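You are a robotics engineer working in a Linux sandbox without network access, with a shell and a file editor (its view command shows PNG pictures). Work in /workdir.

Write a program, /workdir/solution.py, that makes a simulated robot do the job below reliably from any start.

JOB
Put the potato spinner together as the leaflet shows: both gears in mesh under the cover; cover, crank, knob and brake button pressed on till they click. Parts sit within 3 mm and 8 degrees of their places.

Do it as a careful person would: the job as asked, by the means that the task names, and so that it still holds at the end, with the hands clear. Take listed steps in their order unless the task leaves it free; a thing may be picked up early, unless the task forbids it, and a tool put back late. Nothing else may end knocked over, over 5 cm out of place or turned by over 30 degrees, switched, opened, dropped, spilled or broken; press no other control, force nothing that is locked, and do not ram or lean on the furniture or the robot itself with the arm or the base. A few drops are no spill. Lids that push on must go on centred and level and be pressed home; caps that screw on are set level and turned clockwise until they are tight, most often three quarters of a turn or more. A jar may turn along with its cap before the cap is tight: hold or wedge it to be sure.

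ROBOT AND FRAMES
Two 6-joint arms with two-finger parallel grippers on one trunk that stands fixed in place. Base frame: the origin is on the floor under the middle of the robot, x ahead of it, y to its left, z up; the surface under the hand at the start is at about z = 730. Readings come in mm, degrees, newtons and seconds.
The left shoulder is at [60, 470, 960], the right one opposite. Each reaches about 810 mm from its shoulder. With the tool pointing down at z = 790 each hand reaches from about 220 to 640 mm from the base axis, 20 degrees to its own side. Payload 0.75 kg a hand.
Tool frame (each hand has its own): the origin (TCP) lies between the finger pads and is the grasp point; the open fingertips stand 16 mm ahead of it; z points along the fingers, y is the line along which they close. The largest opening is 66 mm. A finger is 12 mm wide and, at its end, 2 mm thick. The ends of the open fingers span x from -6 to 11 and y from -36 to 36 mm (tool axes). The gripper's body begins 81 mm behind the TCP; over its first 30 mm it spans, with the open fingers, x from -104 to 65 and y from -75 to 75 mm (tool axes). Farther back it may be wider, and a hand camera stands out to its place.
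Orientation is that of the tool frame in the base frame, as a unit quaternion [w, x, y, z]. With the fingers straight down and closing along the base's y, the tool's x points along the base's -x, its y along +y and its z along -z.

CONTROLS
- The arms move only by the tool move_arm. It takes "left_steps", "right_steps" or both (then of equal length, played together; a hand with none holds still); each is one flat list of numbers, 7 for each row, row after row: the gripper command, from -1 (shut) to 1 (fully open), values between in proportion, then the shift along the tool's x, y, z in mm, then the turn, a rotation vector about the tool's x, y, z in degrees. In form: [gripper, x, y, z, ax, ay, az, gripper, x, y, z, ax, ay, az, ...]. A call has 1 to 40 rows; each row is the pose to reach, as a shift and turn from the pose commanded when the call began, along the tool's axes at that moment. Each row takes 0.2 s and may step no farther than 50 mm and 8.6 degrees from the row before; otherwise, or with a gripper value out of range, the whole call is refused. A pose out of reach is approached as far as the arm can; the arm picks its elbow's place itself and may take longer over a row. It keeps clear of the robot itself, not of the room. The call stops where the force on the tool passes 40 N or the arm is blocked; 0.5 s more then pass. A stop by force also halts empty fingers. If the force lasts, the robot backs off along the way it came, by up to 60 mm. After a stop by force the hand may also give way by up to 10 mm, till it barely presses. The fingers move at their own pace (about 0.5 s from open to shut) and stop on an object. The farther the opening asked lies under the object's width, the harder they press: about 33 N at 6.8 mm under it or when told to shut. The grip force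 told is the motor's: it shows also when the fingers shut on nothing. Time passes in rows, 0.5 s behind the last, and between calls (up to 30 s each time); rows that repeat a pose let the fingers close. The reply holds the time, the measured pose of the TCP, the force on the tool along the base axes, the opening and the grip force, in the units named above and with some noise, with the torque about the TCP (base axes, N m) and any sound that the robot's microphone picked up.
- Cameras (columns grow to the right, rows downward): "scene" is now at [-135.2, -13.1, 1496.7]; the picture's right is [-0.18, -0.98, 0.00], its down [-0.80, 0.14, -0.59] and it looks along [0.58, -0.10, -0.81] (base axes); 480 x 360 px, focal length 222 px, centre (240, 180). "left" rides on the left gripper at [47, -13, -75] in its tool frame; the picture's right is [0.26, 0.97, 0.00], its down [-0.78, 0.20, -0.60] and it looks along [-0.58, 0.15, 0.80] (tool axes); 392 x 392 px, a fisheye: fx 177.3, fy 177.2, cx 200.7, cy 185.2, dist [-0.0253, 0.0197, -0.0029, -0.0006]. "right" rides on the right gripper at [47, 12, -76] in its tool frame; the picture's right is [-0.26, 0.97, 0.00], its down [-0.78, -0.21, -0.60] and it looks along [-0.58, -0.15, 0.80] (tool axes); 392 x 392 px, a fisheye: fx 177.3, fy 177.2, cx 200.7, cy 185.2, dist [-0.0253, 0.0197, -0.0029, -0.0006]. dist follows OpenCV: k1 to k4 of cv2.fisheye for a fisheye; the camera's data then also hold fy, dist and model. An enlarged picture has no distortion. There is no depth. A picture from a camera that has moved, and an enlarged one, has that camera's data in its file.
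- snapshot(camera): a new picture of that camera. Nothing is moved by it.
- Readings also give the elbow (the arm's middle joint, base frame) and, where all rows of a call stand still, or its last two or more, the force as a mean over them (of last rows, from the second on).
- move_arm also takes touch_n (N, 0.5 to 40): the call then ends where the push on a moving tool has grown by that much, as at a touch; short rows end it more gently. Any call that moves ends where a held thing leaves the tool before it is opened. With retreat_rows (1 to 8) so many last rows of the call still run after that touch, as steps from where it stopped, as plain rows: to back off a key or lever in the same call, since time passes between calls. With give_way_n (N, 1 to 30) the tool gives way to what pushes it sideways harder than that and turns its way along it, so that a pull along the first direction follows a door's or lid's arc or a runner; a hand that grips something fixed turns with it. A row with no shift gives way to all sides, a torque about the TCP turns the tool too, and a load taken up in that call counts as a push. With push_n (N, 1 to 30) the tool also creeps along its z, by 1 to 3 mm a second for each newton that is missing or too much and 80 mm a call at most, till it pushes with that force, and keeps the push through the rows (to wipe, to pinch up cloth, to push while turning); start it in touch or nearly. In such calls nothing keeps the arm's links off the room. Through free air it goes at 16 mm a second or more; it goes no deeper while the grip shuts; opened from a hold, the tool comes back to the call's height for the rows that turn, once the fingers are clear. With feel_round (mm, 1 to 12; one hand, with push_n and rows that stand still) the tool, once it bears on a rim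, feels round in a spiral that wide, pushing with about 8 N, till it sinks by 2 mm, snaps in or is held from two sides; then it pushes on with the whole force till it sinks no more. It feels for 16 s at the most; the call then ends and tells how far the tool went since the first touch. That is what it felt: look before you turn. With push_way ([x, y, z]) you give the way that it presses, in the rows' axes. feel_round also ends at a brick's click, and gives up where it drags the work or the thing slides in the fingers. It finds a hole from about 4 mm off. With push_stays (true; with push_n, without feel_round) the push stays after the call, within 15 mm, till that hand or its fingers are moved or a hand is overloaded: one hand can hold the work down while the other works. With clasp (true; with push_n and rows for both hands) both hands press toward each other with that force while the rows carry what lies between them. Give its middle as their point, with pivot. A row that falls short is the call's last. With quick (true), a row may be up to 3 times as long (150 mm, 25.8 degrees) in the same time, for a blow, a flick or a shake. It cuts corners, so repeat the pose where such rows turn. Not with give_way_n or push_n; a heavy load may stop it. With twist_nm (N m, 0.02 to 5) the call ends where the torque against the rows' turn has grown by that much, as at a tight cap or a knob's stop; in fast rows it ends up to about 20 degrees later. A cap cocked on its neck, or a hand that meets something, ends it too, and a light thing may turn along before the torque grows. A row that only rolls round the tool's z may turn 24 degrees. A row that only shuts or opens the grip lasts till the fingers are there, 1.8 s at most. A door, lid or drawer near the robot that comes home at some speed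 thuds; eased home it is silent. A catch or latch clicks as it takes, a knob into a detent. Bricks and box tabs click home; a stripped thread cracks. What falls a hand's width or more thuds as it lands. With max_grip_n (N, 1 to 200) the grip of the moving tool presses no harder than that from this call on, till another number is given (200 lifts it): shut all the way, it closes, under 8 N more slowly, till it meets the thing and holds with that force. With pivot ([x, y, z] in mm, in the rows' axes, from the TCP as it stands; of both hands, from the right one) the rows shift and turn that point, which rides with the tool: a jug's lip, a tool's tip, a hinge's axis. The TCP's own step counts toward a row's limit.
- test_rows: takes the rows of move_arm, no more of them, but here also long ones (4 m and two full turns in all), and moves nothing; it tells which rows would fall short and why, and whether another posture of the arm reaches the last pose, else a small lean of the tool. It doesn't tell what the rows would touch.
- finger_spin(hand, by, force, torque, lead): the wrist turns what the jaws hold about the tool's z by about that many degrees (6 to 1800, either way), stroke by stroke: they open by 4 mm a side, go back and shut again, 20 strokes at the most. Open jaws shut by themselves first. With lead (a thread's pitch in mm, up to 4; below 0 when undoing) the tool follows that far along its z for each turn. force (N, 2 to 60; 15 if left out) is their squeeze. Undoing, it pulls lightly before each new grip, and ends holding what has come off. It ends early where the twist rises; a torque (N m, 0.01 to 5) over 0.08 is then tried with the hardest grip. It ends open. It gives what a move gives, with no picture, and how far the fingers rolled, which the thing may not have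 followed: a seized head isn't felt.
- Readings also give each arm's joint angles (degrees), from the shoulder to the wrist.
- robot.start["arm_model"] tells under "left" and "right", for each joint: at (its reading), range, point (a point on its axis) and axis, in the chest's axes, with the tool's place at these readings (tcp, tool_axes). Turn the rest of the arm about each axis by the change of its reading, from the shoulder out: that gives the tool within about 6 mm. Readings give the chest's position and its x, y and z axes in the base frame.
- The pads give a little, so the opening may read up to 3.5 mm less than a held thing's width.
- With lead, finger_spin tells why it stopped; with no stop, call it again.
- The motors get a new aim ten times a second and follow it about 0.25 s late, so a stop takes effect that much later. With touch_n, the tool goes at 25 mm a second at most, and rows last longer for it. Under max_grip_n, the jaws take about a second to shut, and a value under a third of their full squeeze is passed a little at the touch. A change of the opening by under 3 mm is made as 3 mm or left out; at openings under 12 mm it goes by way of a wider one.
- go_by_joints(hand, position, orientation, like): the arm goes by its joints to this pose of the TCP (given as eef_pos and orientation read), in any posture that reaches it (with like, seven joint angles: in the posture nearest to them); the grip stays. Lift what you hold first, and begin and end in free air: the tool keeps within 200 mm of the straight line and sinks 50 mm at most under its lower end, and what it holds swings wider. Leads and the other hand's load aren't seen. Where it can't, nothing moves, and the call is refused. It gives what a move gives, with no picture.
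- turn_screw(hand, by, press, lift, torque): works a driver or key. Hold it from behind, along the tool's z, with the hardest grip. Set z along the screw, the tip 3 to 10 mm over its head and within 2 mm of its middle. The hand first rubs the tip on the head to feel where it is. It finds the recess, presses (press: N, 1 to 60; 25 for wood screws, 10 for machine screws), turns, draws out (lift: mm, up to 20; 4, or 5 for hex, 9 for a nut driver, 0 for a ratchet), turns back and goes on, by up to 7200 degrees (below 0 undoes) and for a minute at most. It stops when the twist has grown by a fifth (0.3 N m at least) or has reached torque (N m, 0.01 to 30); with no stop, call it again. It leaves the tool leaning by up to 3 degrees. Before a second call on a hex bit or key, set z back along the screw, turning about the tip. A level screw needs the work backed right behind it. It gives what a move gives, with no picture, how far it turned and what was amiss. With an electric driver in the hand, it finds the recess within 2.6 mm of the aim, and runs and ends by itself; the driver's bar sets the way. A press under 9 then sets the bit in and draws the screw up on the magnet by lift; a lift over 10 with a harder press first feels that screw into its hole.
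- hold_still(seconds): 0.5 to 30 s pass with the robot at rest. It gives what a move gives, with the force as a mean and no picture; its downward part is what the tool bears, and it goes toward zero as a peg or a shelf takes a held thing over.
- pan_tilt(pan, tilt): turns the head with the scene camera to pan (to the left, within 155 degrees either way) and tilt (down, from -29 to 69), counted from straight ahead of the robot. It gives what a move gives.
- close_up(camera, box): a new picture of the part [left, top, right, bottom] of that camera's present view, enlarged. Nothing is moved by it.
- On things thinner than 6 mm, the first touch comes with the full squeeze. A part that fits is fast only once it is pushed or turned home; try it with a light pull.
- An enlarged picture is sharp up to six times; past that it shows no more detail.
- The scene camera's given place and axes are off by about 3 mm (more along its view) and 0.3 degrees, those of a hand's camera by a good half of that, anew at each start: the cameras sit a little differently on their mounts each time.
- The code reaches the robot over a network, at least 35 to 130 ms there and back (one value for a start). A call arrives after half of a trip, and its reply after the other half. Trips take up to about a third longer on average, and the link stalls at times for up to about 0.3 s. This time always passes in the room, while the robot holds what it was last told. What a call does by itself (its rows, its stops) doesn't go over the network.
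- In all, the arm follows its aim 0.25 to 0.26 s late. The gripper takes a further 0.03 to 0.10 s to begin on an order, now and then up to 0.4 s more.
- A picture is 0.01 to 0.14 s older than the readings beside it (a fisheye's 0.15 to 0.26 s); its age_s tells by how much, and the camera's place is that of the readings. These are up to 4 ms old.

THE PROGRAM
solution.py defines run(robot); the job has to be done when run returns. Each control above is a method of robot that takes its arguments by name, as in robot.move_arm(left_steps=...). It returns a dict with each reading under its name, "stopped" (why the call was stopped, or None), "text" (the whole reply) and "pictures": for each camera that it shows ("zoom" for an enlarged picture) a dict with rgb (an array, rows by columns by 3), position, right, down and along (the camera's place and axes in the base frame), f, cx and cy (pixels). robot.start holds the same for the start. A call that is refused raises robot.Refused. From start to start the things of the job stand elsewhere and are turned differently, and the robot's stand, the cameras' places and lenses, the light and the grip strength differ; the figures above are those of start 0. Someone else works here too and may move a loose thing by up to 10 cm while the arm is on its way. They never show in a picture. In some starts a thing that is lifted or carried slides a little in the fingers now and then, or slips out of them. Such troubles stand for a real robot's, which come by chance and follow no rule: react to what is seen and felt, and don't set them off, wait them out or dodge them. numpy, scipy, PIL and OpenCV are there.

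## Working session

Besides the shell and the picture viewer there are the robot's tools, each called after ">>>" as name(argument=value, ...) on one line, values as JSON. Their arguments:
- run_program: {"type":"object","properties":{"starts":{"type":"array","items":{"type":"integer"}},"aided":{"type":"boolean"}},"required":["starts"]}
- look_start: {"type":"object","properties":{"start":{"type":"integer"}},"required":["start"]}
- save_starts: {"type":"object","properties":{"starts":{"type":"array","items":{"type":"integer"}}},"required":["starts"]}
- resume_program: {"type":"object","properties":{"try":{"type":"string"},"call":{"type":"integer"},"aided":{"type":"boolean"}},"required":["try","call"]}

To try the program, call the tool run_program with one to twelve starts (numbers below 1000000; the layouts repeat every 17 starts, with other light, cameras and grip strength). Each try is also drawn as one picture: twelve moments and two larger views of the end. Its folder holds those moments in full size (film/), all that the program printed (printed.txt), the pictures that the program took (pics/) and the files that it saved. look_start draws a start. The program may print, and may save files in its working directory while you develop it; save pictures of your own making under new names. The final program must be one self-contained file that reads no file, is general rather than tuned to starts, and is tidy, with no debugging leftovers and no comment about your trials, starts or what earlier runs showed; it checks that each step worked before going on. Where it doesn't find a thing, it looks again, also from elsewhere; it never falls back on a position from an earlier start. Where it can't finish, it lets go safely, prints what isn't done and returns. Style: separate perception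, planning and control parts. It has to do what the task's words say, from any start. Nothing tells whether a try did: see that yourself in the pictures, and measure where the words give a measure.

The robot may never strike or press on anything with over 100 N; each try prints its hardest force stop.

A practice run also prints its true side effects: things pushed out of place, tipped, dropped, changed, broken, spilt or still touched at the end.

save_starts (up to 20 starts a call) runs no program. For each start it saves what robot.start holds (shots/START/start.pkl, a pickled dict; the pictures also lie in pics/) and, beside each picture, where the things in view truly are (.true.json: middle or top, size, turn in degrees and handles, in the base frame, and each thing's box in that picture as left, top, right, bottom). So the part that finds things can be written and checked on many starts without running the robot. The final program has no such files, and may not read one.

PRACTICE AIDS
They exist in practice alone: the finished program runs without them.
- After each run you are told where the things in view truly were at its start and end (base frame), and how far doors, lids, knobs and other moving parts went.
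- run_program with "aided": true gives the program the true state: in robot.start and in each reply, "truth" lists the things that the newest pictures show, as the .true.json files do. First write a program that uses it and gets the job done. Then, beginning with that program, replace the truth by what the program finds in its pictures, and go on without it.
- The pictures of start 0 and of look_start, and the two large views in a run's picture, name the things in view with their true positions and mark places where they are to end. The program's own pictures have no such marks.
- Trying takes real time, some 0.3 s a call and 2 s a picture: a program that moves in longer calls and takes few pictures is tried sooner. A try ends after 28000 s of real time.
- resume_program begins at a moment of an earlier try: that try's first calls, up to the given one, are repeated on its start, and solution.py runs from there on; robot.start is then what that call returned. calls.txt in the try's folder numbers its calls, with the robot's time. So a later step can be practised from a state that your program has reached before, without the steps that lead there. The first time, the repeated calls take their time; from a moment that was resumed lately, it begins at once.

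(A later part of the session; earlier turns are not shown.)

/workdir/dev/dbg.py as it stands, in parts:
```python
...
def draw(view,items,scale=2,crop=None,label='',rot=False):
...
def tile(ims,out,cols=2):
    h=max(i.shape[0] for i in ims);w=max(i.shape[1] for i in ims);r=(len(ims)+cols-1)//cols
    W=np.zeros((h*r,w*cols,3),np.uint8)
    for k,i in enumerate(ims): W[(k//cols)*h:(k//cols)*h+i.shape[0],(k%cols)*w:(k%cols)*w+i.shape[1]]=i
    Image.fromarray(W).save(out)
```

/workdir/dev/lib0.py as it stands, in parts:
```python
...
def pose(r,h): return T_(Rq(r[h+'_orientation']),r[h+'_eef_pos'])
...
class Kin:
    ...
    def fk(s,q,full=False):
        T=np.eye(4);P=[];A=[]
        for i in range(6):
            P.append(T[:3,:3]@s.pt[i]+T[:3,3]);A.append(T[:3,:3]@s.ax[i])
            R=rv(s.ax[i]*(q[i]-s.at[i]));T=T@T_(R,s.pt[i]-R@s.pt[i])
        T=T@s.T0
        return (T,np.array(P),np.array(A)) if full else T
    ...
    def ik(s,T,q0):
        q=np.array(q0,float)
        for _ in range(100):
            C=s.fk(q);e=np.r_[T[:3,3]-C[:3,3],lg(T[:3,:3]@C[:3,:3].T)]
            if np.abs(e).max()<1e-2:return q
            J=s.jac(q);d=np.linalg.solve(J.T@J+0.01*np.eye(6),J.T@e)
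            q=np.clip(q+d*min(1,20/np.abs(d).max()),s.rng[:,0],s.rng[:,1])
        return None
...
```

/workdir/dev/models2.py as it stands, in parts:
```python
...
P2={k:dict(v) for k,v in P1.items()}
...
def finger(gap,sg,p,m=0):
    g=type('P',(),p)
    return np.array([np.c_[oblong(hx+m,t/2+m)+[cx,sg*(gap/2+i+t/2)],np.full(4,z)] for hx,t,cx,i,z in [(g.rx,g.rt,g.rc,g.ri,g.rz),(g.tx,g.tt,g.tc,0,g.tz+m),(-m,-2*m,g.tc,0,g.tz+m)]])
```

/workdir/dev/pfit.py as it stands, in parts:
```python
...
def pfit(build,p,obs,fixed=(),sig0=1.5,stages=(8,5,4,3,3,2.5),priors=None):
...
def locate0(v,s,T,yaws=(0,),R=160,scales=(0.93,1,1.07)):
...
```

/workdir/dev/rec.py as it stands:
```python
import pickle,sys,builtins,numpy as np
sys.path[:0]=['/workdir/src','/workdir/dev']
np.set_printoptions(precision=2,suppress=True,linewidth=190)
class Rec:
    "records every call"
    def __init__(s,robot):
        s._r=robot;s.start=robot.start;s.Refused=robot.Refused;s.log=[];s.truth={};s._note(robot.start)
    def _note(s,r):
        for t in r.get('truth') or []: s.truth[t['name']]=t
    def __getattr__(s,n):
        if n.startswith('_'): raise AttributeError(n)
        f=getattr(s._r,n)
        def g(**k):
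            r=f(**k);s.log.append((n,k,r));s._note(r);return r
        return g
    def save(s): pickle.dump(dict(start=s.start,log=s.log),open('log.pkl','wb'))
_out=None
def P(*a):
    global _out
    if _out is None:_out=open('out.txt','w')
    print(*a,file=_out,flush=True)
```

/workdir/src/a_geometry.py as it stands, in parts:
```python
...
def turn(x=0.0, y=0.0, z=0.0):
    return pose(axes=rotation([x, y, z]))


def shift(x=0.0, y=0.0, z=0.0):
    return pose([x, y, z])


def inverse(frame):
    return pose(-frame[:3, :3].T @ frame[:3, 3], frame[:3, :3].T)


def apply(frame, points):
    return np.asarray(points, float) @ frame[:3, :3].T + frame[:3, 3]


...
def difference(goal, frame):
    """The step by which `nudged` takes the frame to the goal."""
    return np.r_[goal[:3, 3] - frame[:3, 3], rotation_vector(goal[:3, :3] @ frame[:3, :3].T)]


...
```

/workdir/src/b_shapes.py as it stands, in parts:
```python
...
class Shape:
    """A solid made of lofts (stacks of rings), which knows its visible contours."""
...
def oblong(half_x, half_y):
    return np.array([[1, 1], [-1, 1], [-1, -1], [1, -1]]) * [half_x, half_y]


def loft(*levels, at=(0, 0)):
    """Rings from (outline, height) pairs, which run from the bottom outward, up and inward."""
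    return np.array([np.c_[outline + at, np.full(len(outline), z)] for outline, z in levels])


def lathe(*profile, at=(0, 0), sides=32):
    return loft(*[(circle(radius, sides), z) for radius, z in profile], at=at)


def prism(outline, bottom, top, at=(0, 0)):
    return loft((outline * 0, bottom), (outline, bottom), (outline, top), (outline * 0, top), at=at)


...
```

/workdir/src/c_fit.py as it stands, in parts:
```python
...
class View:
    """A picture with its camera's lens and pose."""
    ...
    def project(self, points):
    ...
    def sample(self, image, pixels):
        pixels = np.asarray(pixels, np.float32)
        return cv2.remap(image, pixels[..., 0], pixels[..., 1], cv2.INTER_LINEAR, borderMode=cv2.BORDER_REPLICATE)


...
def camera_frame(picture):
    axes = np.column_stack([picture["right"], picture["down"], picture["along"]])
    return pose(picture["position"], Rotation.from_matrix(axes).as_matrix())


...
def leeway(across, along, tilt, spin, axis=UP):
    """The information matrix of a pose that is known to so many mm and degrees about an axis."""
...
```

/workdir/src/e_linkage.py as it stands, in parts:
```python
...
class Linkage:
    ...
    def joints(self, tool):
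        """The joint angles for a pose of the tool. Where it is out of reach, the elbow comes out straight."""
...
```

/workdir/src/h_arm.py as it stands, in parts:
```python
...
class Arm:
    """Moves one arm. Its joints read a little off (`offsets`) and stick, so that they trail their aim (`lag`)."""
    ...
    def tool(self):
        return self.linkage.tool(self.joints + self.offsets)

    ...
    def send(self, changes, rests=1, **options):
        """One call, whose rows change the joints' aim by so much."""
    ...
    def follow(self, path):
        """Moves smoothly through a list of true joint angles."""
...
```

```bash
cd /workdir; cat runs/011_start0/out.txt
```

```text
0 pose [0.16 0.39 0.99 0.08 0.1  0.02] q [0.03 0.06 0.1  0.05 0.07 0.02] F [0.41 0.46 0.33 0.02 0.02 0.02]
.01 pose [0.16 0.17 0.48 0.02 0.05 0.  ] q [0.03 0.05 0.08 0.03 0.06 0.04] F [0.3  0.28 0.28 0.02 0.02 0.02]
.1 pose [0.14 0.25 0.71 0.05 0.02 0.  ] q [0.02 0.04 0.09 0.02 0.1  0.03] F [1.54 1.69 0.64 0.03 0.04 0.03]
.4 pose [0.06 0.06 0.24 0.01 0.03 0.  ] q [0.01 0.02 0.05 0.02 0.06 0.01] F [2.03 2.11 0.64 0.05 0.05 0.02]
roll.1 pose [0.08 0.23 0.34 0.02 0.05 0.  ] q [0.02 0.03 0.08 0.03 0.07 0.03] F [0.93 0.96 0.55 0.03 0.03 0.03]
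.4 rest0 pose [0.05 0.08 0.07 0.01 0.03 0.04] q [0.01 0.02 0.04 0.02 0.05 0.06] F [2.42 2.83 0.64 0.05 0.06 0.02]
.4 rest8 pose [0.25 0.14 0.37 0.01 0.04 0.01] q [0.02 0.04 0.14 0.05 0.1  0.04] F [2.09 2.1  0.42 0.03 0.04 0.03]
.4 n8 pose [0.18 0.18 0.28 0.01 0.03 0.  ] q [0.   0.04 0.11 0.01 0.06 0.01] F [2.45 2.52 0.5  0.06 0.04 0.02]
.4 touch pose [0.11 0.11 0.11 0.05 0.04 0.08] q [0.02 0.02 0.05 0.06 0.07 0.11] F [2.61 2.69 0.74 0.05 0.05 0.02]
.4 quick pose [0.06 0.07 0.08 0.03 0.04 0.01] q [0.01 0.03 0.05 0.04 0.07 0.03] F [2.26 2.05 0.53 0.05 0.06 0.03]
.4 giveway pose [0.07 0.   0.04 0.   0.01 0.07] q [0.   0.01 0.03 0.01 0.02 0.08] F [0.49 0.53 0.5  0.02 0.02 0.02]
[[-0.1   0.1   0.    0.    0.    0.   -0.   -0.03  0.06  0.   -0.03 -0.   -5.3   3.9  -1.2  -0.05 -0.09  0.04]
 [ 0.    0.1   0.    0.    0.   -0.    0.01 -0.02  0.03 -0.   -0.01  0.01 -3.7   4.5  -0.4  -0.07 -0.08  0.04]
 [ 0.    0.1  -0.1  -0.    0.    0.    0.01 -0.01  0.04 -0.   -0.03  0.01  1.   -1.    1.1   0.08  0.02  0.05]
 [ 0.    0.1  -0.1  -0.    0.    0.    0.01 -0.01  0.04 -0.   -0.03  0.01  1.2  -1.    0.5   0.02  0.05  0.01]
 [ 0.    0.1  -0.2   0.    0.    0.    0.01 -0.01  0.05 -0.   -0.04  0.01  1.2  -1.2   0.5   0.04  0.05  0.02]
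 [-0.1   0.1  -0.3  -0.    0.   -0.   -0.   -0.02  0.09  0.   -0.07 -0.    0.5  -1.8   1.2   0.03  0.03  0.03]
 [-0.1   0.2  -0.4  -0.   -0.    0.    0.01 -0.03  0.13 -0.   -0.1   0.01  1.7  -2.4   1.3   0.11  0.03  0.03]
 [-0.1   0.2  -0.4  -0.   -0.    0.    0.01 -0.03  0.13 -0.   -0.1   0.01  1.8  -2.1   1.2   0.11  0.05  0.04]
 [-0.1   0.2  -0.3  -0.   -0.    0.    0.01 -0.04  0.12 -0.   -0.09  0.01  1.4  -1.7   0.    0.1   0.06  0.04]
 [-0.1   0.2  -0.4  -0.   -0.    0.    0.01 -0.03  0.13 -0.   -0.1   0.01  1.1  -1.5   0.9   0.06  0.07 -0.01]
 [-0.1   0.2  -0.5   0.04  0.1  -0.01  0.02  0.05 -0.02 -0.06  0.07  0.05  1.3  -2.2   0.5   0.04  0.08  0.04]
 [-0.2   0.3  -0.6   0.04  0.1  -0.01  0.02  0.02  0.06 -0.06  0.03  0.05  2.1  -2.3   0.9  -0.01  0.04  0.05]
 [ 0.    0.1  -0.6   0.    0.    0.    0.01  0.01  0.09 -0.   -0.11  0.01  2.6  -3.6   0.8   0.08  0.04  0.03]
 [ 0.    0.2  -0.6  -0.    0.    0.    0.01 -0.    0.12 -0.01 -0.12  0.02  1.2  -1.6   0.8   0.04  0.02  0.07]
 [-0.1   0.2  -0.7   0.    0.    0.    0.01 -0.02  0.17 -0.   -0.15  0.01  1.5  -2.    0.3   0.05  0.04  0.04]
 [-0.1   0.2  -0.8   0.   -0.   -0.    0.01 -0.01  0.18 -0.   -0.16  0.01  0.3   0.    0.1  -0.04 -0.01  0.03]]
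[[ 0.    0.1   0.   -0.   -0.   -0.    0.01 -0.02  0.03 -0.   -0.01  0.01  1.74 -1.51  0.33  0.03  0.03 -0.03]
 [-0.3  -0.   -0.3   0.06 -0.15  0.03 -0.08 -0.08  0.21  0.21 -0.19 -0.16  1.62 -1.16  0.42  0.02  0.08  0.  ]
 [-0.2  -0.1  -0.2   0.06 -0.15  0.03 -0.08 -0.05  0.14  0.21 -0.15 -0.16 -2.82  2.69 -0.65 -0.04 -0.03  0.02]
 [-0.1  -0.2   0.    0.06 -0.15  0.03 -0.08 -0.03  0.06  0.21 -0.09 -0.16 -2.44  2.53 -0.38 -0.02 -0.04 -0.04]
 [ 0.   -0.2   0.1   0.06 -0.15  0.03 -0.07 -0.01  0.02  0.2  -0.06 -0.15 -2.17  2.15 -0.34 -0.03 -0.06  0.03]
 [-0.1  -0.3   0.1   0.06 -0.15  0.03 -0.09 -0.01  0.02  0.21 -0.06 -0.16  0.6  -0.55  0.    0.   -0.01 -0.06]
 [-0.1  -0.2   0.2   0.06 -0.15  0.03 -0.08 -0.04  0.04  0.21 -0.06 -0.16 -3.69  3.9  -1.09 -0.08 -0.04  0.04]
 [ 0.1  -0.1   0.4   0.06 -0.15  0.03 -0.06 -0.03 -0.01  0.2  -0.02 -0.13 -3.56  3.58 -0.74 -0.07 -0.07 -0.01]
 [ 0.2  -0.2   0.5   0.06 -0.15  0.03 -0.06 -0.   -0.08  0.2   0.02 -0.13 -3.23  3.24 -0.49 -0.03 -0.06 -0.01]
 [ 0.3  -0.3   0.6   0.06 -0.15  0.03 -0.05  0.03 -0.15  0.2   0.07 -0.13 -2.75  2.81 -0.65 -0.07 -0.02  0.01]
 [ 0.4  -0.3   0.7   0.06 -0.15  0.03 -0.05  0.04 -0.19  0.19  0.1  -0.12 -2.62  2.49 -0.42 -0.03 -0.05  0.01]
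 [ 0.4  -0.4   0.8   0.06 -0.15  0.03 -0.05  0.05 -0.24  0.2   0.13 -0.13 -2.08  2.12 -0.16 -0.05 -0.02  0.01]
 [ 0.5  -0.4   0.8   0.06 -0.15  0.03 -0.05  0.07 -0.27  0.19  0.14 -0.12 -1.57  2.05 -0.14 -0.03 -0.03 -0.01]
 [ 0.4  -0.4   0.8   0.06 -0.15  0.03 -0.05  0.05 -0.24  0.2   0.13 -0.13  1.96 -2.02  0.29 -0.02  0.   -0.01]
 [ 0.4  -0.3   0.7   0.06 -0.15  0.03 -0.05  0.04 -0.19  0.19  0.1  -0.12  1.41 -1.71  0.04 -0.02  0.01  0.03]
 [ 0.4  -0.2   0.7   0.06 -0.15  0.03 -0.04  0.02 -0.16  0.19  0.08 -0.11  1.49 -1.56  0.15 -0.03 -0.01 -0.02]]
```

```bash
cd /workdir; cat > solution.py <<'EOF'
import sys; sys.path.insert(0,'/workdir/dev')
from rec import *
from h_arm import *
def run(robot):
    R=Rec(robot);DOWN=turn(y=180);a=Arm(R,'left');out={}
    def mv(d,n=1,rests=1):
        T=a.linkage.tool(a.joints+a.lag);q=a.joints+a.lag
        a.send([a.linkage.joints(shift(*(np.array(d)*(i+1)/n))@T)-q for i in range(n)],rests=rests)
    for name,p,az,tilt in (('far',(480,40,900),-45,20),('near',(400,130,900),-45,0),('far2',(530,0,900),-45,38)):
        T=shift(*p)@turn(z=az)@turn(y=-tilt)@DOWN;F=turn(z=-az)
        a.follow([a.linkage.joints(shift(z=60)@T),a.linkage.joints(T)])
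        E=lambda:np.r_[F[:3,:3]@difference(a.tool,T)[:3],F[:3,:3]@difference(a.tool,T)[3:]]
        o=[]
        for i in range(10):
            mv([0,0,30],3,0);mv([0,0,-30],4);o.append(E())
        P(name,'repeat mean',np.mean(o,0),'sd',np.std(o,0))
        for st in (1,2,4):
            mv([0,0,50],3,0);mv([0,0,-20],4);o=[]
            for i in range(14):mv([0,0,-st]);o.append(E()+[0,0,st*i,0,0,0])
            mv([0,0,-30+14*st],4)
            o=np.array(o);P(name,st,'sd',o.std(0),'diff sd',np.diff(o,axis=0).std(0));P('   r',o[:,0]);P('   t',o[:,1]);P('   z',o[:,2])
    R.save()
EOF
```

```text
(no output)
```

>>> run_program(starts=[0])

```text
start 0: the program ran to its end; ended at 251 s after 216 calls; force stops 0; side effects: none; picture: runs/012_start0/film.png
truly, at the start (base frame, mm): spinner bowl middle [490.0, 43.0, 777.0], turned -91.0 degrees; spinner basket middle [523.0, 249.0, 782.0], turned 83.0 degrees; spinner lid middle [472.0, -266.0, 749.0], turned -7.0 degrees; small gear middle [261.0, -9.0, 738.0], turned 25.0 degrees; large gear middle [300.0, 86.0, 747.0], turned -168.0 degrees; gear cover middle [292.0, 229.0, 742.0], turned 146.0 degrees; spinner crank middle [327.0, -10.0, 744.0], turned 74.0 degrees; crank knob middle [297.0, -224.0, 743.0], turned 121.0 degrees; brake button middle [309.0, -133.0, 742.0], turned -158.0 degrees; yellow silk gerbera middle [335.0, -512.0, 759.0], turned 106.0 degrees
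truly, at the end (base frame, mm): spinner bowl middle [490.0, 43.0, 777.0], turned -91.0 degrees; spinner basket middle [523.0, 249.0, 782.0], turned 83.0 degrees; spinner lid middle [472.0, -266.0, 749.0], turned -7.0 degrees; small gear middle [261.0, -9.0, 738.0], turned 25.0 degrees; large gear middle [300.0, 86.0, 747.0], turned -168.0 degrees; gear cover middle [292.0, 229.0, 742.0], turned 146.0 degrees; spinner crank middle [327.0, -10.0, 744.0], turned 74.0 degrees; crank knob middle [297.0, -224.0, 743.0], turned 121.0 degrees; brake button middle [309.0, -133.0, 742.0], turned -158.0 degrees; spinner leaflet middle [730.0, -78.0, 863.0], turned -94.0 degrees; yellow silk gerbera middle [335.0, -512.0, 759.0], turned 106.0 degrees
```

```bash
cd /workdir; cat runs/012_start0/out.txt
```

```text
far repeat mean [ 1.82 -1.58  3.7  -0.16 -0.14  0.15] sd [0.32 0.46 0.84 0.02 0.06 0.05]
far 1 sd [0.27 0.13 2.12 0.02 0.18 0.02] diff sd [0.35 0.11 0.78 0.03 0.1  0.01]
   r [0.92 1.34 0.78 0.92 1.27 1.41 1.77 1.06 1.27 1.2  1.27 1.7  1.41 1.34]
   t [-0.92 -0.92 -0.64 -0.64 -0.57 -0.57 -0.78 -0.64 -0.57 -0.64 -0.57 -0.57 -0.57 -0.49]
   z [22.9 24.  23.4 24.4 25.5 26.5 27.2 26.5 26.7 27.6 28.6 29.7 28.5 29.4]
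far 2 sd [0.67 0.13 3.52 0.04 0.35 0.03] diff sd [0.39 0.15 0.81 0.04 0.1  0.01]
   r [1.48 0.92 1.34 1.84 1.27 2.05 2.55 2.55 2.62 2.97 2.83 2.9  2.69 2.76]
   t [-0.64 -0.35 -0.35 -0.28 -0.57 -0.64 -0.57 -0.42 -0.35 -0.42 -0.28 -0.49 -0.28 -0.21]
   z [24.2 24.  26.  26.9 27.  29.3 30.7 31.1 32.2 33.3 33.8 33.6 33.2 33.7]
far 4 sd [0.38 0.13 3.14 0.03 0.33 0.03] diff sd [0.57 0.12 1.08 0.04 0.14 0.03]
   r [2.19 2.26 2.12 1.98 1.91 2.4  2.47 2.19 2.69 1.48 1.91 2.69 2.76 1.56]
   t [-0.35 -0.42 -0.28 -0.28 -0.21 -0.28 -0.35 -0.35 -0.14 -0.21 -0.07 -0.14  0.07 -0.14]
   z [21.8 22.8 24.2 24.9 26.2 28.8 29.7 31.1 30.7 30.  30.8 30.6 30.4 28.7]
near repeat mean [ 4.11 -1.34 16.01  0.04 -2.2  -0.27] sd [0.31 0.42 0.63 0.01 0.03 0.03]
near 1 sd [0.42 0.1  1.72 0.02 0.17 0.  ] diff sd [0.3  0.13 0.61 0.03 0.07 0.  ]
   r [4.38 4.31 4.24 4.31 4.38 4.38 4.53 4.95 5.3  5.16 5.66 5.02 4.6  4.67]
   t [-0.57 -0.49 -0.42 -0.64 -0.71 -0.57 -0.57 -0.57 -0.64 -0.64 -0.42 -0.35 -0.64 -0.57]
   z [40.2 41.1 40.8 41.3 41.8 42.1 42.9 43.6 44.3 45.1 45.6 44.2 44.2 45. ]
near 2 sd [0.38 0.13 1.56 0.03 0.22 0.  ] diff sd [0.51 0.16 0.83 0.04 0.12 0.  ]
   r [4.24 4.74 4.24 4.95 4.74 4.38 4.17 4.6  4.03 4.45 5.02 5.16 4.81 3.82]
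   t [-0.57 -0.64 -0.57 -0.42 -0.64 -0.57 -0.35 -0.49 -0.49 -0.64 -0.35 -0.21 -0.42 -0.28]
   z [38.9 40.1 40.3 41.6 42.3 42.1 42.8 43.9 43.3 44.3 43.2 43.5 44.  42.7]
near 4 sd [0.58 0.15 1.18 0.04 0.15 0.05] diff sd [0.42 0.12 0.67 0.04 0.09 0.03]
   r [4.1  3.82 4.03 3.75 4.38 5.09 4.81 5.37 5.37 4.81 5.3  5.02 4.95 5.44]
   t [-0.57 -0.71 -0.49 -0.35 -0.28 -0.28 -0.42 -0.42 -0.28 -0.42 -0.35 -0.21 -0.14 -0.21]
   z [38.7 40.1 41.6 42.3 42.9 43.  42.7 42.6 42.  42.4 43.  42.2 42.7 42.6]
far2 repeat mean [ 3.42  0.34 18.05 -0.14 -1.57 -0.01] sd [0.61 0.11 1.47 0.05 0.14 0.05]
far2 1 sd [0.39 0.1  2.46 0.03 0.22 0.07] diff sd [0.37 0.08 0.96 0.04 0.11 0.06]
   r [3.25 3.25 2.9  3.18 3.25 3.25 3.75 4.24 4.24 3.25 3.11 3.11 3.39 3.54]
   t [0.42 0.28 0.35 0.35 0.42 0.42 0.35 0.28 0.42 0.57 0.57 0.57 0.57 0.57]
   z [36.7 37.1 36.4 37.7 38.7 39.7 41.2 42.5 42.3 40.3 41.1 42.  43.2 44.2]
far2 2 sd [0.25 0.14 3.34 0.03 0.31 0.03] diff sd [0.31 0.15 0.67 0.03 0.08 0.02]
   r [3.82 3.46 3.46 3.18 3.11 3.18 4.03 3.61 3.54 3.54 3.32 3.54 3.25 3.25]
   t [0.42 0.49 0.35 0.35 0.28 0.35 0.64 0.49 0.57 0.57 0.49 0.57 0.85 0.57]
   z [38.5 38.6 39.3 39.5 39.6 41.6 43.8 43.9 44.4 44.8 46.  47.  47.4 48.1]
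far2 4 sd [0.28 0.17 2.78 0.03 0.24 0.07] diff sd [0.43 0.19 1.51 0.03 0.14 0.06]
   r [3.18 3.82 3.46 2.97 3.39 3.61 3.82 2.83 3.25 3.18 3.25 3.61 3.39 3.61]
   t [0.49 0.14 0.64 0.57 0.71 0.78 0.71 0.85 0.85 0.64 0.57 0.64 0.71 0.78]
   z [36.7 39.6 40.9 41.1 44.5 46.3 45.8 44.6 45.  45.9 45.8 45.4 43.3 45. ]
```

```bash
cd /workdir
cd dev; python -c "
from dbg import *
L=pickle.load(open('../runs/008_start0/log.pkl','rb'))
ims=[cv2.resize(e[3]['rgb'],None,fx=1.3,fy=1.3,interpolation=cv2.INTER_CUBIC)[::-1,::-1] for e in L['log'] if e[0]=='zoom' and e[2] in('spinner basket','spinner bowl')]
tile([ims[i] for i in (0,2,4,5,6,8)],'../pics/a.png',3)"
```

```text
(no output)
```

View /workdir/pics/a.png

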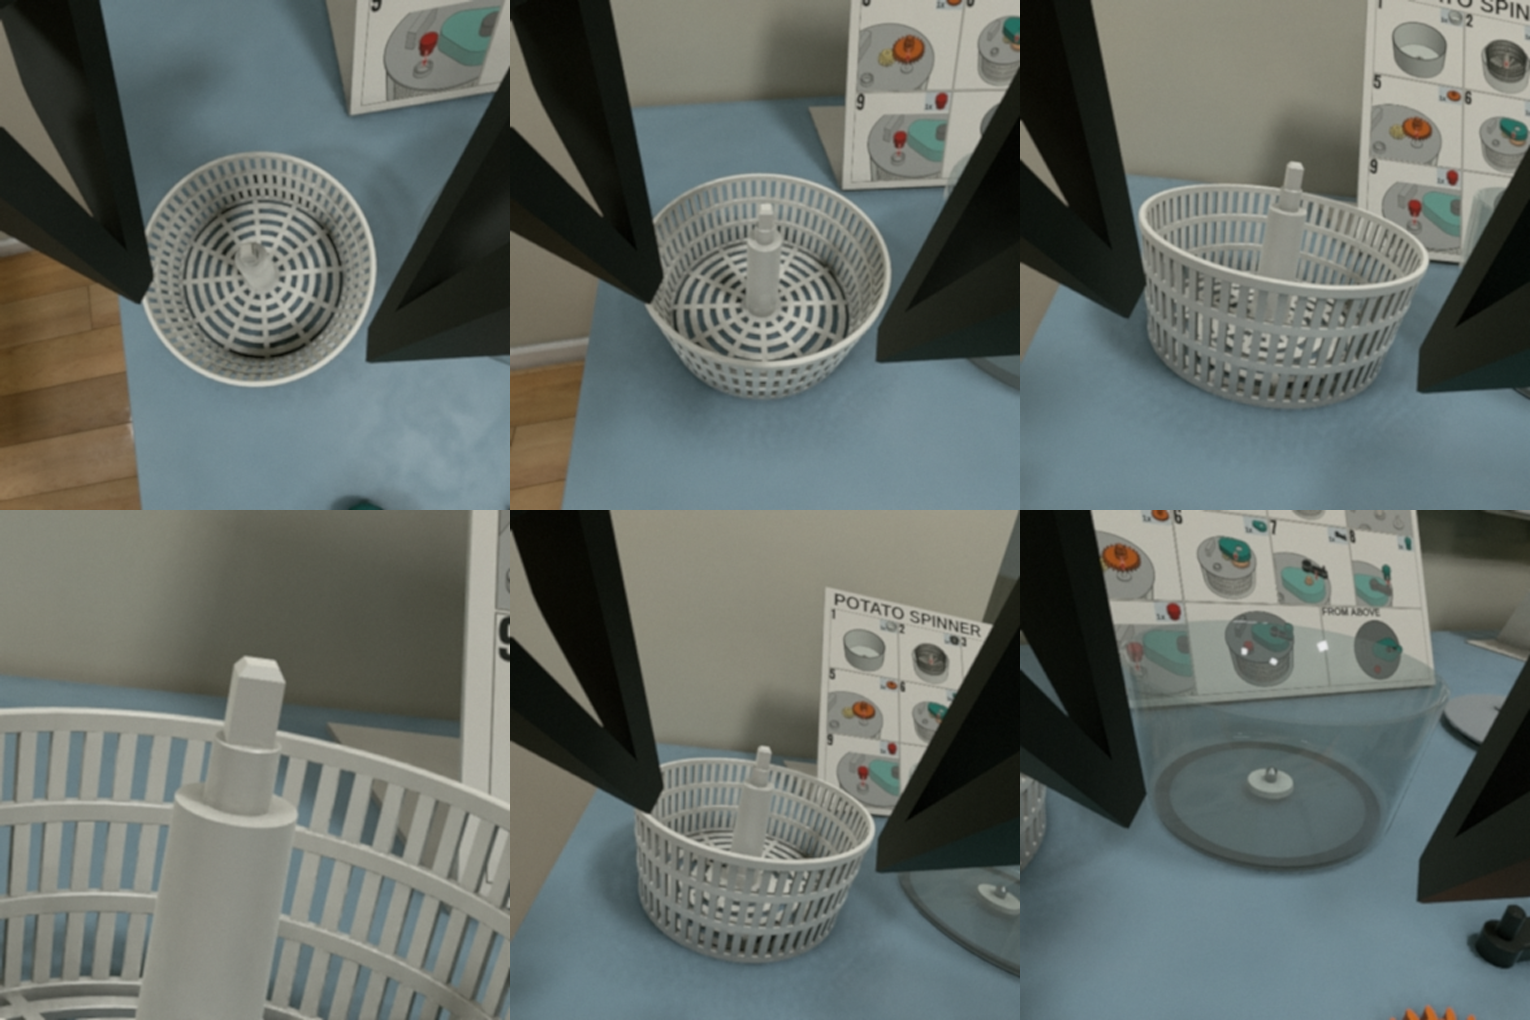

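```bash
cd /workdir/dev; cat t7.py | head -40; cat > t11.py <<'EOF'
from pfit import *
from models2 import *
import lib0
L=pickle.load(open('../runs/008_start0/log.pkl','rb'));K=lib0.Kin(L['start'],'left');off=np.array([-1.16,.17,-.48,2.07,1.43,-.09])
V=[]
for e in L['log']:
    if e[0]=='zoom' and e[2]=='spinner basket':
        Tr=lib0.pose(e[4],'left');q=K.ik(Tr,np.array(e[4]['left_joint angles'])[K.J]);T=K.fk(q+off)
        v=View(e[3],T@inverse(Tr)@camera_frame(e[3]));v.blockers=[(Shape(finger(66,s,P2['finger'],2)),T) for s in(1,-1)];V.append(v)
pickle.dump(V,open('bv.pkl','wb'))
ims=[]
for v,z in((V[0],733),(V[0],804),(V[1],733)):
    g=np.mgrid[-90:90:.3,-90:90:.3].transpose(1,2,0);X=np.concatenate([g+[523,249],np.full(g.shape[:2]+(1,),z)],2)
    im=v.sample(v.rgb,v.project(X));
    for r in range(-80,81,10):cv2.line(im,(int(300+r/.3),296),(int(300+r/.3),304),(255,0,0))
    ims.append(im)
tile(ims,'../pics/a.png',3)
EOF
python t11.py
```

```text
from pfit import *
from models2 import *
import lib0
L=pickle.load(open('/workdir/runs/008_start0/log.pkl','rb'))
tr={t['name']:t for t in L['start']['truth']}
off={'left':np.array([-1.16,.17,-.48,2.07,1.43,-.09]),'right':np.array([-1.1,-.3,0,2.9,.3,1.6])}
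O={n:[] for n in P2}
for src in (L,pickle.load(open('/workdir/runs/005_start0/log.pkl','rb'))):
  for e in src['log']:
    if e[0]!='zoom' or e[2] not in P2 or e[2]=='finger':continue
    n=e[2];h=e[1];k=lib0.Kin(L['start'],h);q=np.array(e[4][h+'_joint angles'])[k.J];v=View(e[3])
    K=k.fk(q+off[h])@inverse(k.fk(q));v.frame=K@v.frame;tool=K@lib0.pose(e[4],h)
    v.blockers=[(Shape(finger(66,1,P2['finger'],1.5),finger(66,-1,P2['finger'],1.5)),tool)]
    s=build(n,P2[n]);T=tpose(tr[n])
    if len(Contour(v,s,T).points)<60:continue
    T=locate0(v,s,T,R=30,scales=(.97,1,1.03));f=Fit([v],s,T,leeway(5,5,1,2),reach=8)
    if f.score>.4:O[n].append((v,f.frame))
    else:print('drop',n,f.score)
fixed={'large gear':['r2','ph'],'small gear':['r2','ph'],'gear cover':['R'],'spinner crank':['R','a0','c'],'crank knob':['top'],'brake button':['R'],'spinner lid':['R','sk','hc'],'spinner basket':['R','top'],'spinner bowl':['R','z']}
ims=[];PP={}
for n in fixed:
    if n in('gear cover','large gear','brake button'):continue
    obs=O[n];print(n,len(obs));p,Ts=pfit(lambda p:build(n,p),P2[n],obs,fixed[n],stages=(5,5,4,3,3,2.5),sig0=.7,priors=[leeway(3,3,1,3)]*len(obs));PP[n]=p
    print('   z',np.array([T[2,3] for T in Ts]))
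    for i,((v,_),T) in enumerate(zip(obs,Ts)):
        if (n,i) in [('spinner basket',1),('spinner basket',3),('spinner basket',4),('spinner basket',5),('spinner bowl',0),('spinner bowl',1),('spinner lid',2),('spinner lid',4),('spinner lid',5),('crank knob',1),('spinner crank',0),('small gear',0)]: ims.append(draw(v,[(build(n,p),T)],1))
tile(ims,'/workdir/pics/a.png',4)
obs=[];gaps=[]
for e in L['log']:
    if e[0]=='zoom' and e[2]=='finger' and e[4]['left_finger_gap']>60:
        v=View(e[3]);obs.append((v,lib0.pose(e[4],'left')))
p,Ts=pfit(lambda p:Shape(finger(65.9,1,p),finger(65.9,-1,p)),P2['finger'],obs,['rz','tx'],stages=(12,8,5,4,3),sig0=2,priors=[leeway(1,1,.1,.1)]);print(difference(Ts[0],obs[0][1]))
```

View /workdir/pics/a.png

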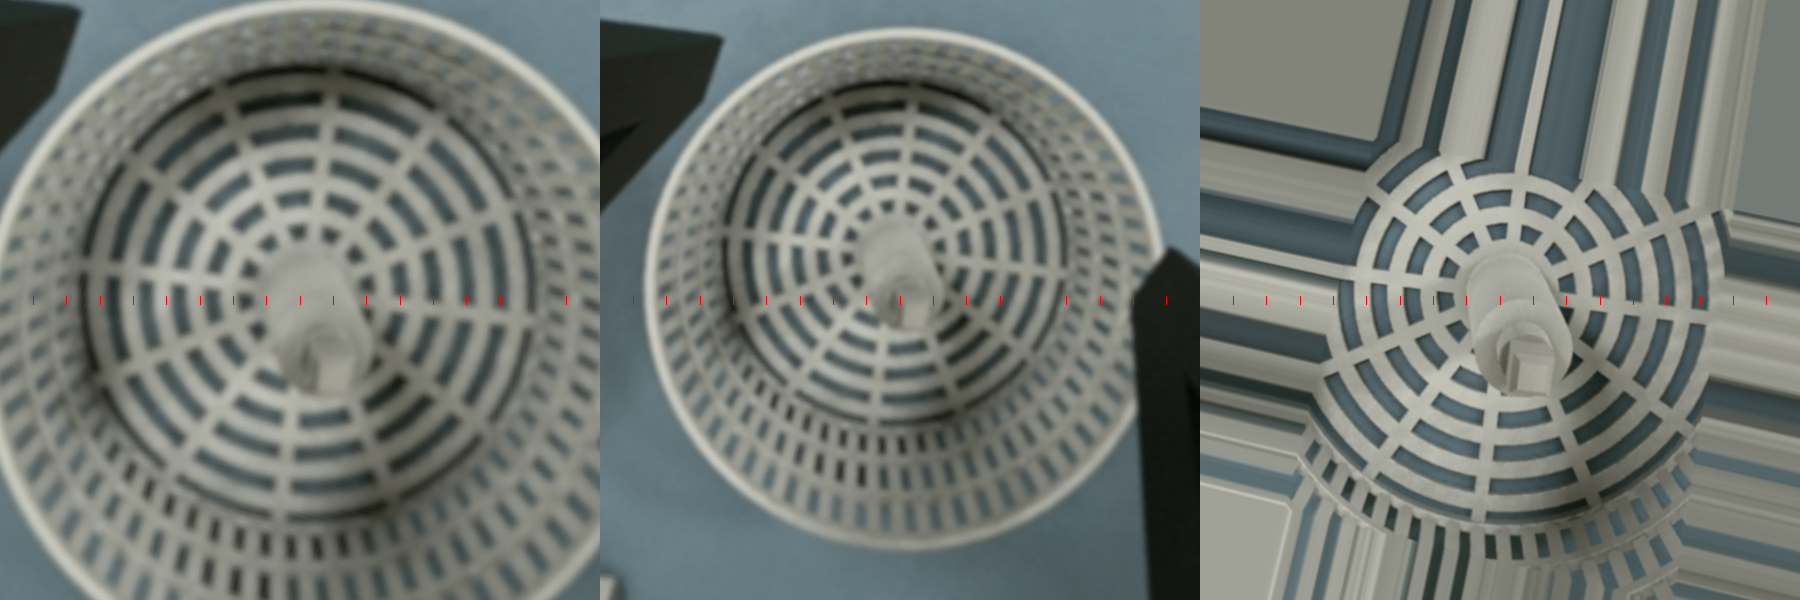

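```bash
cd /workdir/dev; cat > t12.py <<'EOF'
from pfit import *
from models2 import *
V=pickle.load(open('bv.pkl','rb'))
def bb(p):
    g=type('P',(),p)
    rings=[lathe((r-g.w,g.f0),(r+g.w,g.f0),(r+g.w,g.f1),(r-g.w,g.f1),(r-g.w,g.f0)) for r in g.r1+g.pitch*np.arange(5)]
    spokes=[apply(turn(z=a),prism(oblong(66,g.sw),g.f0,g.f1)) for a in range(0,180,30)]
    return Shape(lathe((g.b-2,0),(g.b,0),(g.Ro,g.z-g.t),(g.R,g.z-g.t),(g.R,g.z),(g.ri,g.z),(g.b-2,0),sides=48),lathe((g.cr,g.f1),(g.cr,g.cz),(g.nr,g.cz),(g.nr,g.nz),(0,g.nz)),
            loft((oblong(g.sq,g.sq),g.nz),(oblong(g.sq,g.sq),g.sz),(oblong(g.sq2,g.sq2),g.top),(oblong(0,0),g.top)),*rings,*spokes)
p=dict(R=80,Ro=79,b=71,z=70,t=3,ri=77,cr=11.8,cz=77.5,nr=6.2,nz=90,sq=4.1,sz=102,sq2=3,top=104,w=2.3,f0=.5,f1=3,r1=22,pitch=10,sw=2.2)
T0=shift(523,249,730)@turn(z=83);obs=[]
s=bb(p);print(len(s.triangles))
for v in V:
    T=locate0(v,s,T0,R=40,scales=(.97,1,1.03));f=Fit([v],s,T,leeway(5,5,1,2),reach=6);print(f.score,difference(f.frame,T0));obs.append((v,f.frame))
for i in range(2):
    p,Ts=pfit(bb,p,obs,['R','top','Ro'],stages=(5,4,4,3,3,2.5),sig0=1,priors=[leeway(3,3,1,3)]*len(obs));obs=[(v,T) for (v,_),T in zip(obs,Ts)]
for T in Ts:print(difference(T,T0))
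tile([draw(v,[(bb(p),T)],1.4,rot=True) for v,T in obs],'../pics/a.png',3)
EOF
python t12.py
```

```text
2196
0.6527737792330347 [-2.7   1.79  3.65  0.03  0.37 -0.1 ]
0.44986698451524937 [-3.75  1.34  8.52  0.23 -0.07 -0.12]
0.6794596131036135 [-3.56  1.58  5.77  0.4   0.09 -0.24]
0.40469486281446004 [-0.61  2.03  2.59  0.36  0.13  0.16]
0.5823465390063821 [-1.36 -0.5   6.9   0.22 -0.14 -0.47]
0.6905034739261475 [ 7.46 -1.22  2.87  0.6  -0.72  1.03]
score 0.71 rms 0.44 b=70.42(0.08) z=69.95(0.08) t=0.22(0.15) ri=76.45(0.08) cr=11.48(0.03) cz=77.57(0.07) nr=6.11(0.03) nz=89.44(0.08) sq=4.12(0.03) sz=101.93(0.09) sq2=2.91(0.06) w=2.54(0.01) f0=2.24(0.15) f1=2.31(0.15) r1=23.21(0.03) pitch=9.89(0.01) sw=2.11(0.02)
score 0.71 rms 0.44 b=70.45(0.08) z=69.98(0.08) t=0.31(0.14) ri=76.45(0.08) cr=11.49(0.03) cz=77.59(0.07) nr=6.10(0.03) nz=89.43(0.08) sq=4.11(0.03) sz=101.93(0.09) sq2=2.83(0.07) w=2.54(0.01) f0=2.29(0.15) f1=2.35(0.15) r1=23.22(0.03) pitch=9.89(0.01) sw=2.11(0.02)
[-2.46  1.87  1.17  0.17 -0.23 -0.12]
[-2.8   1.64  3.28  0.22 -0.37 -0.12]
[-1.61  1.16  2.99  0.23 -0.66 -0.29]
[-2.19  2.33  4.06  0.48  0.27 -0.29]
[ 0.22  0.01  6.15  0.91 -1.25 -1.65]
[ 6.29 -0.84  3.22  0.62 -0.84  0.42]
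```

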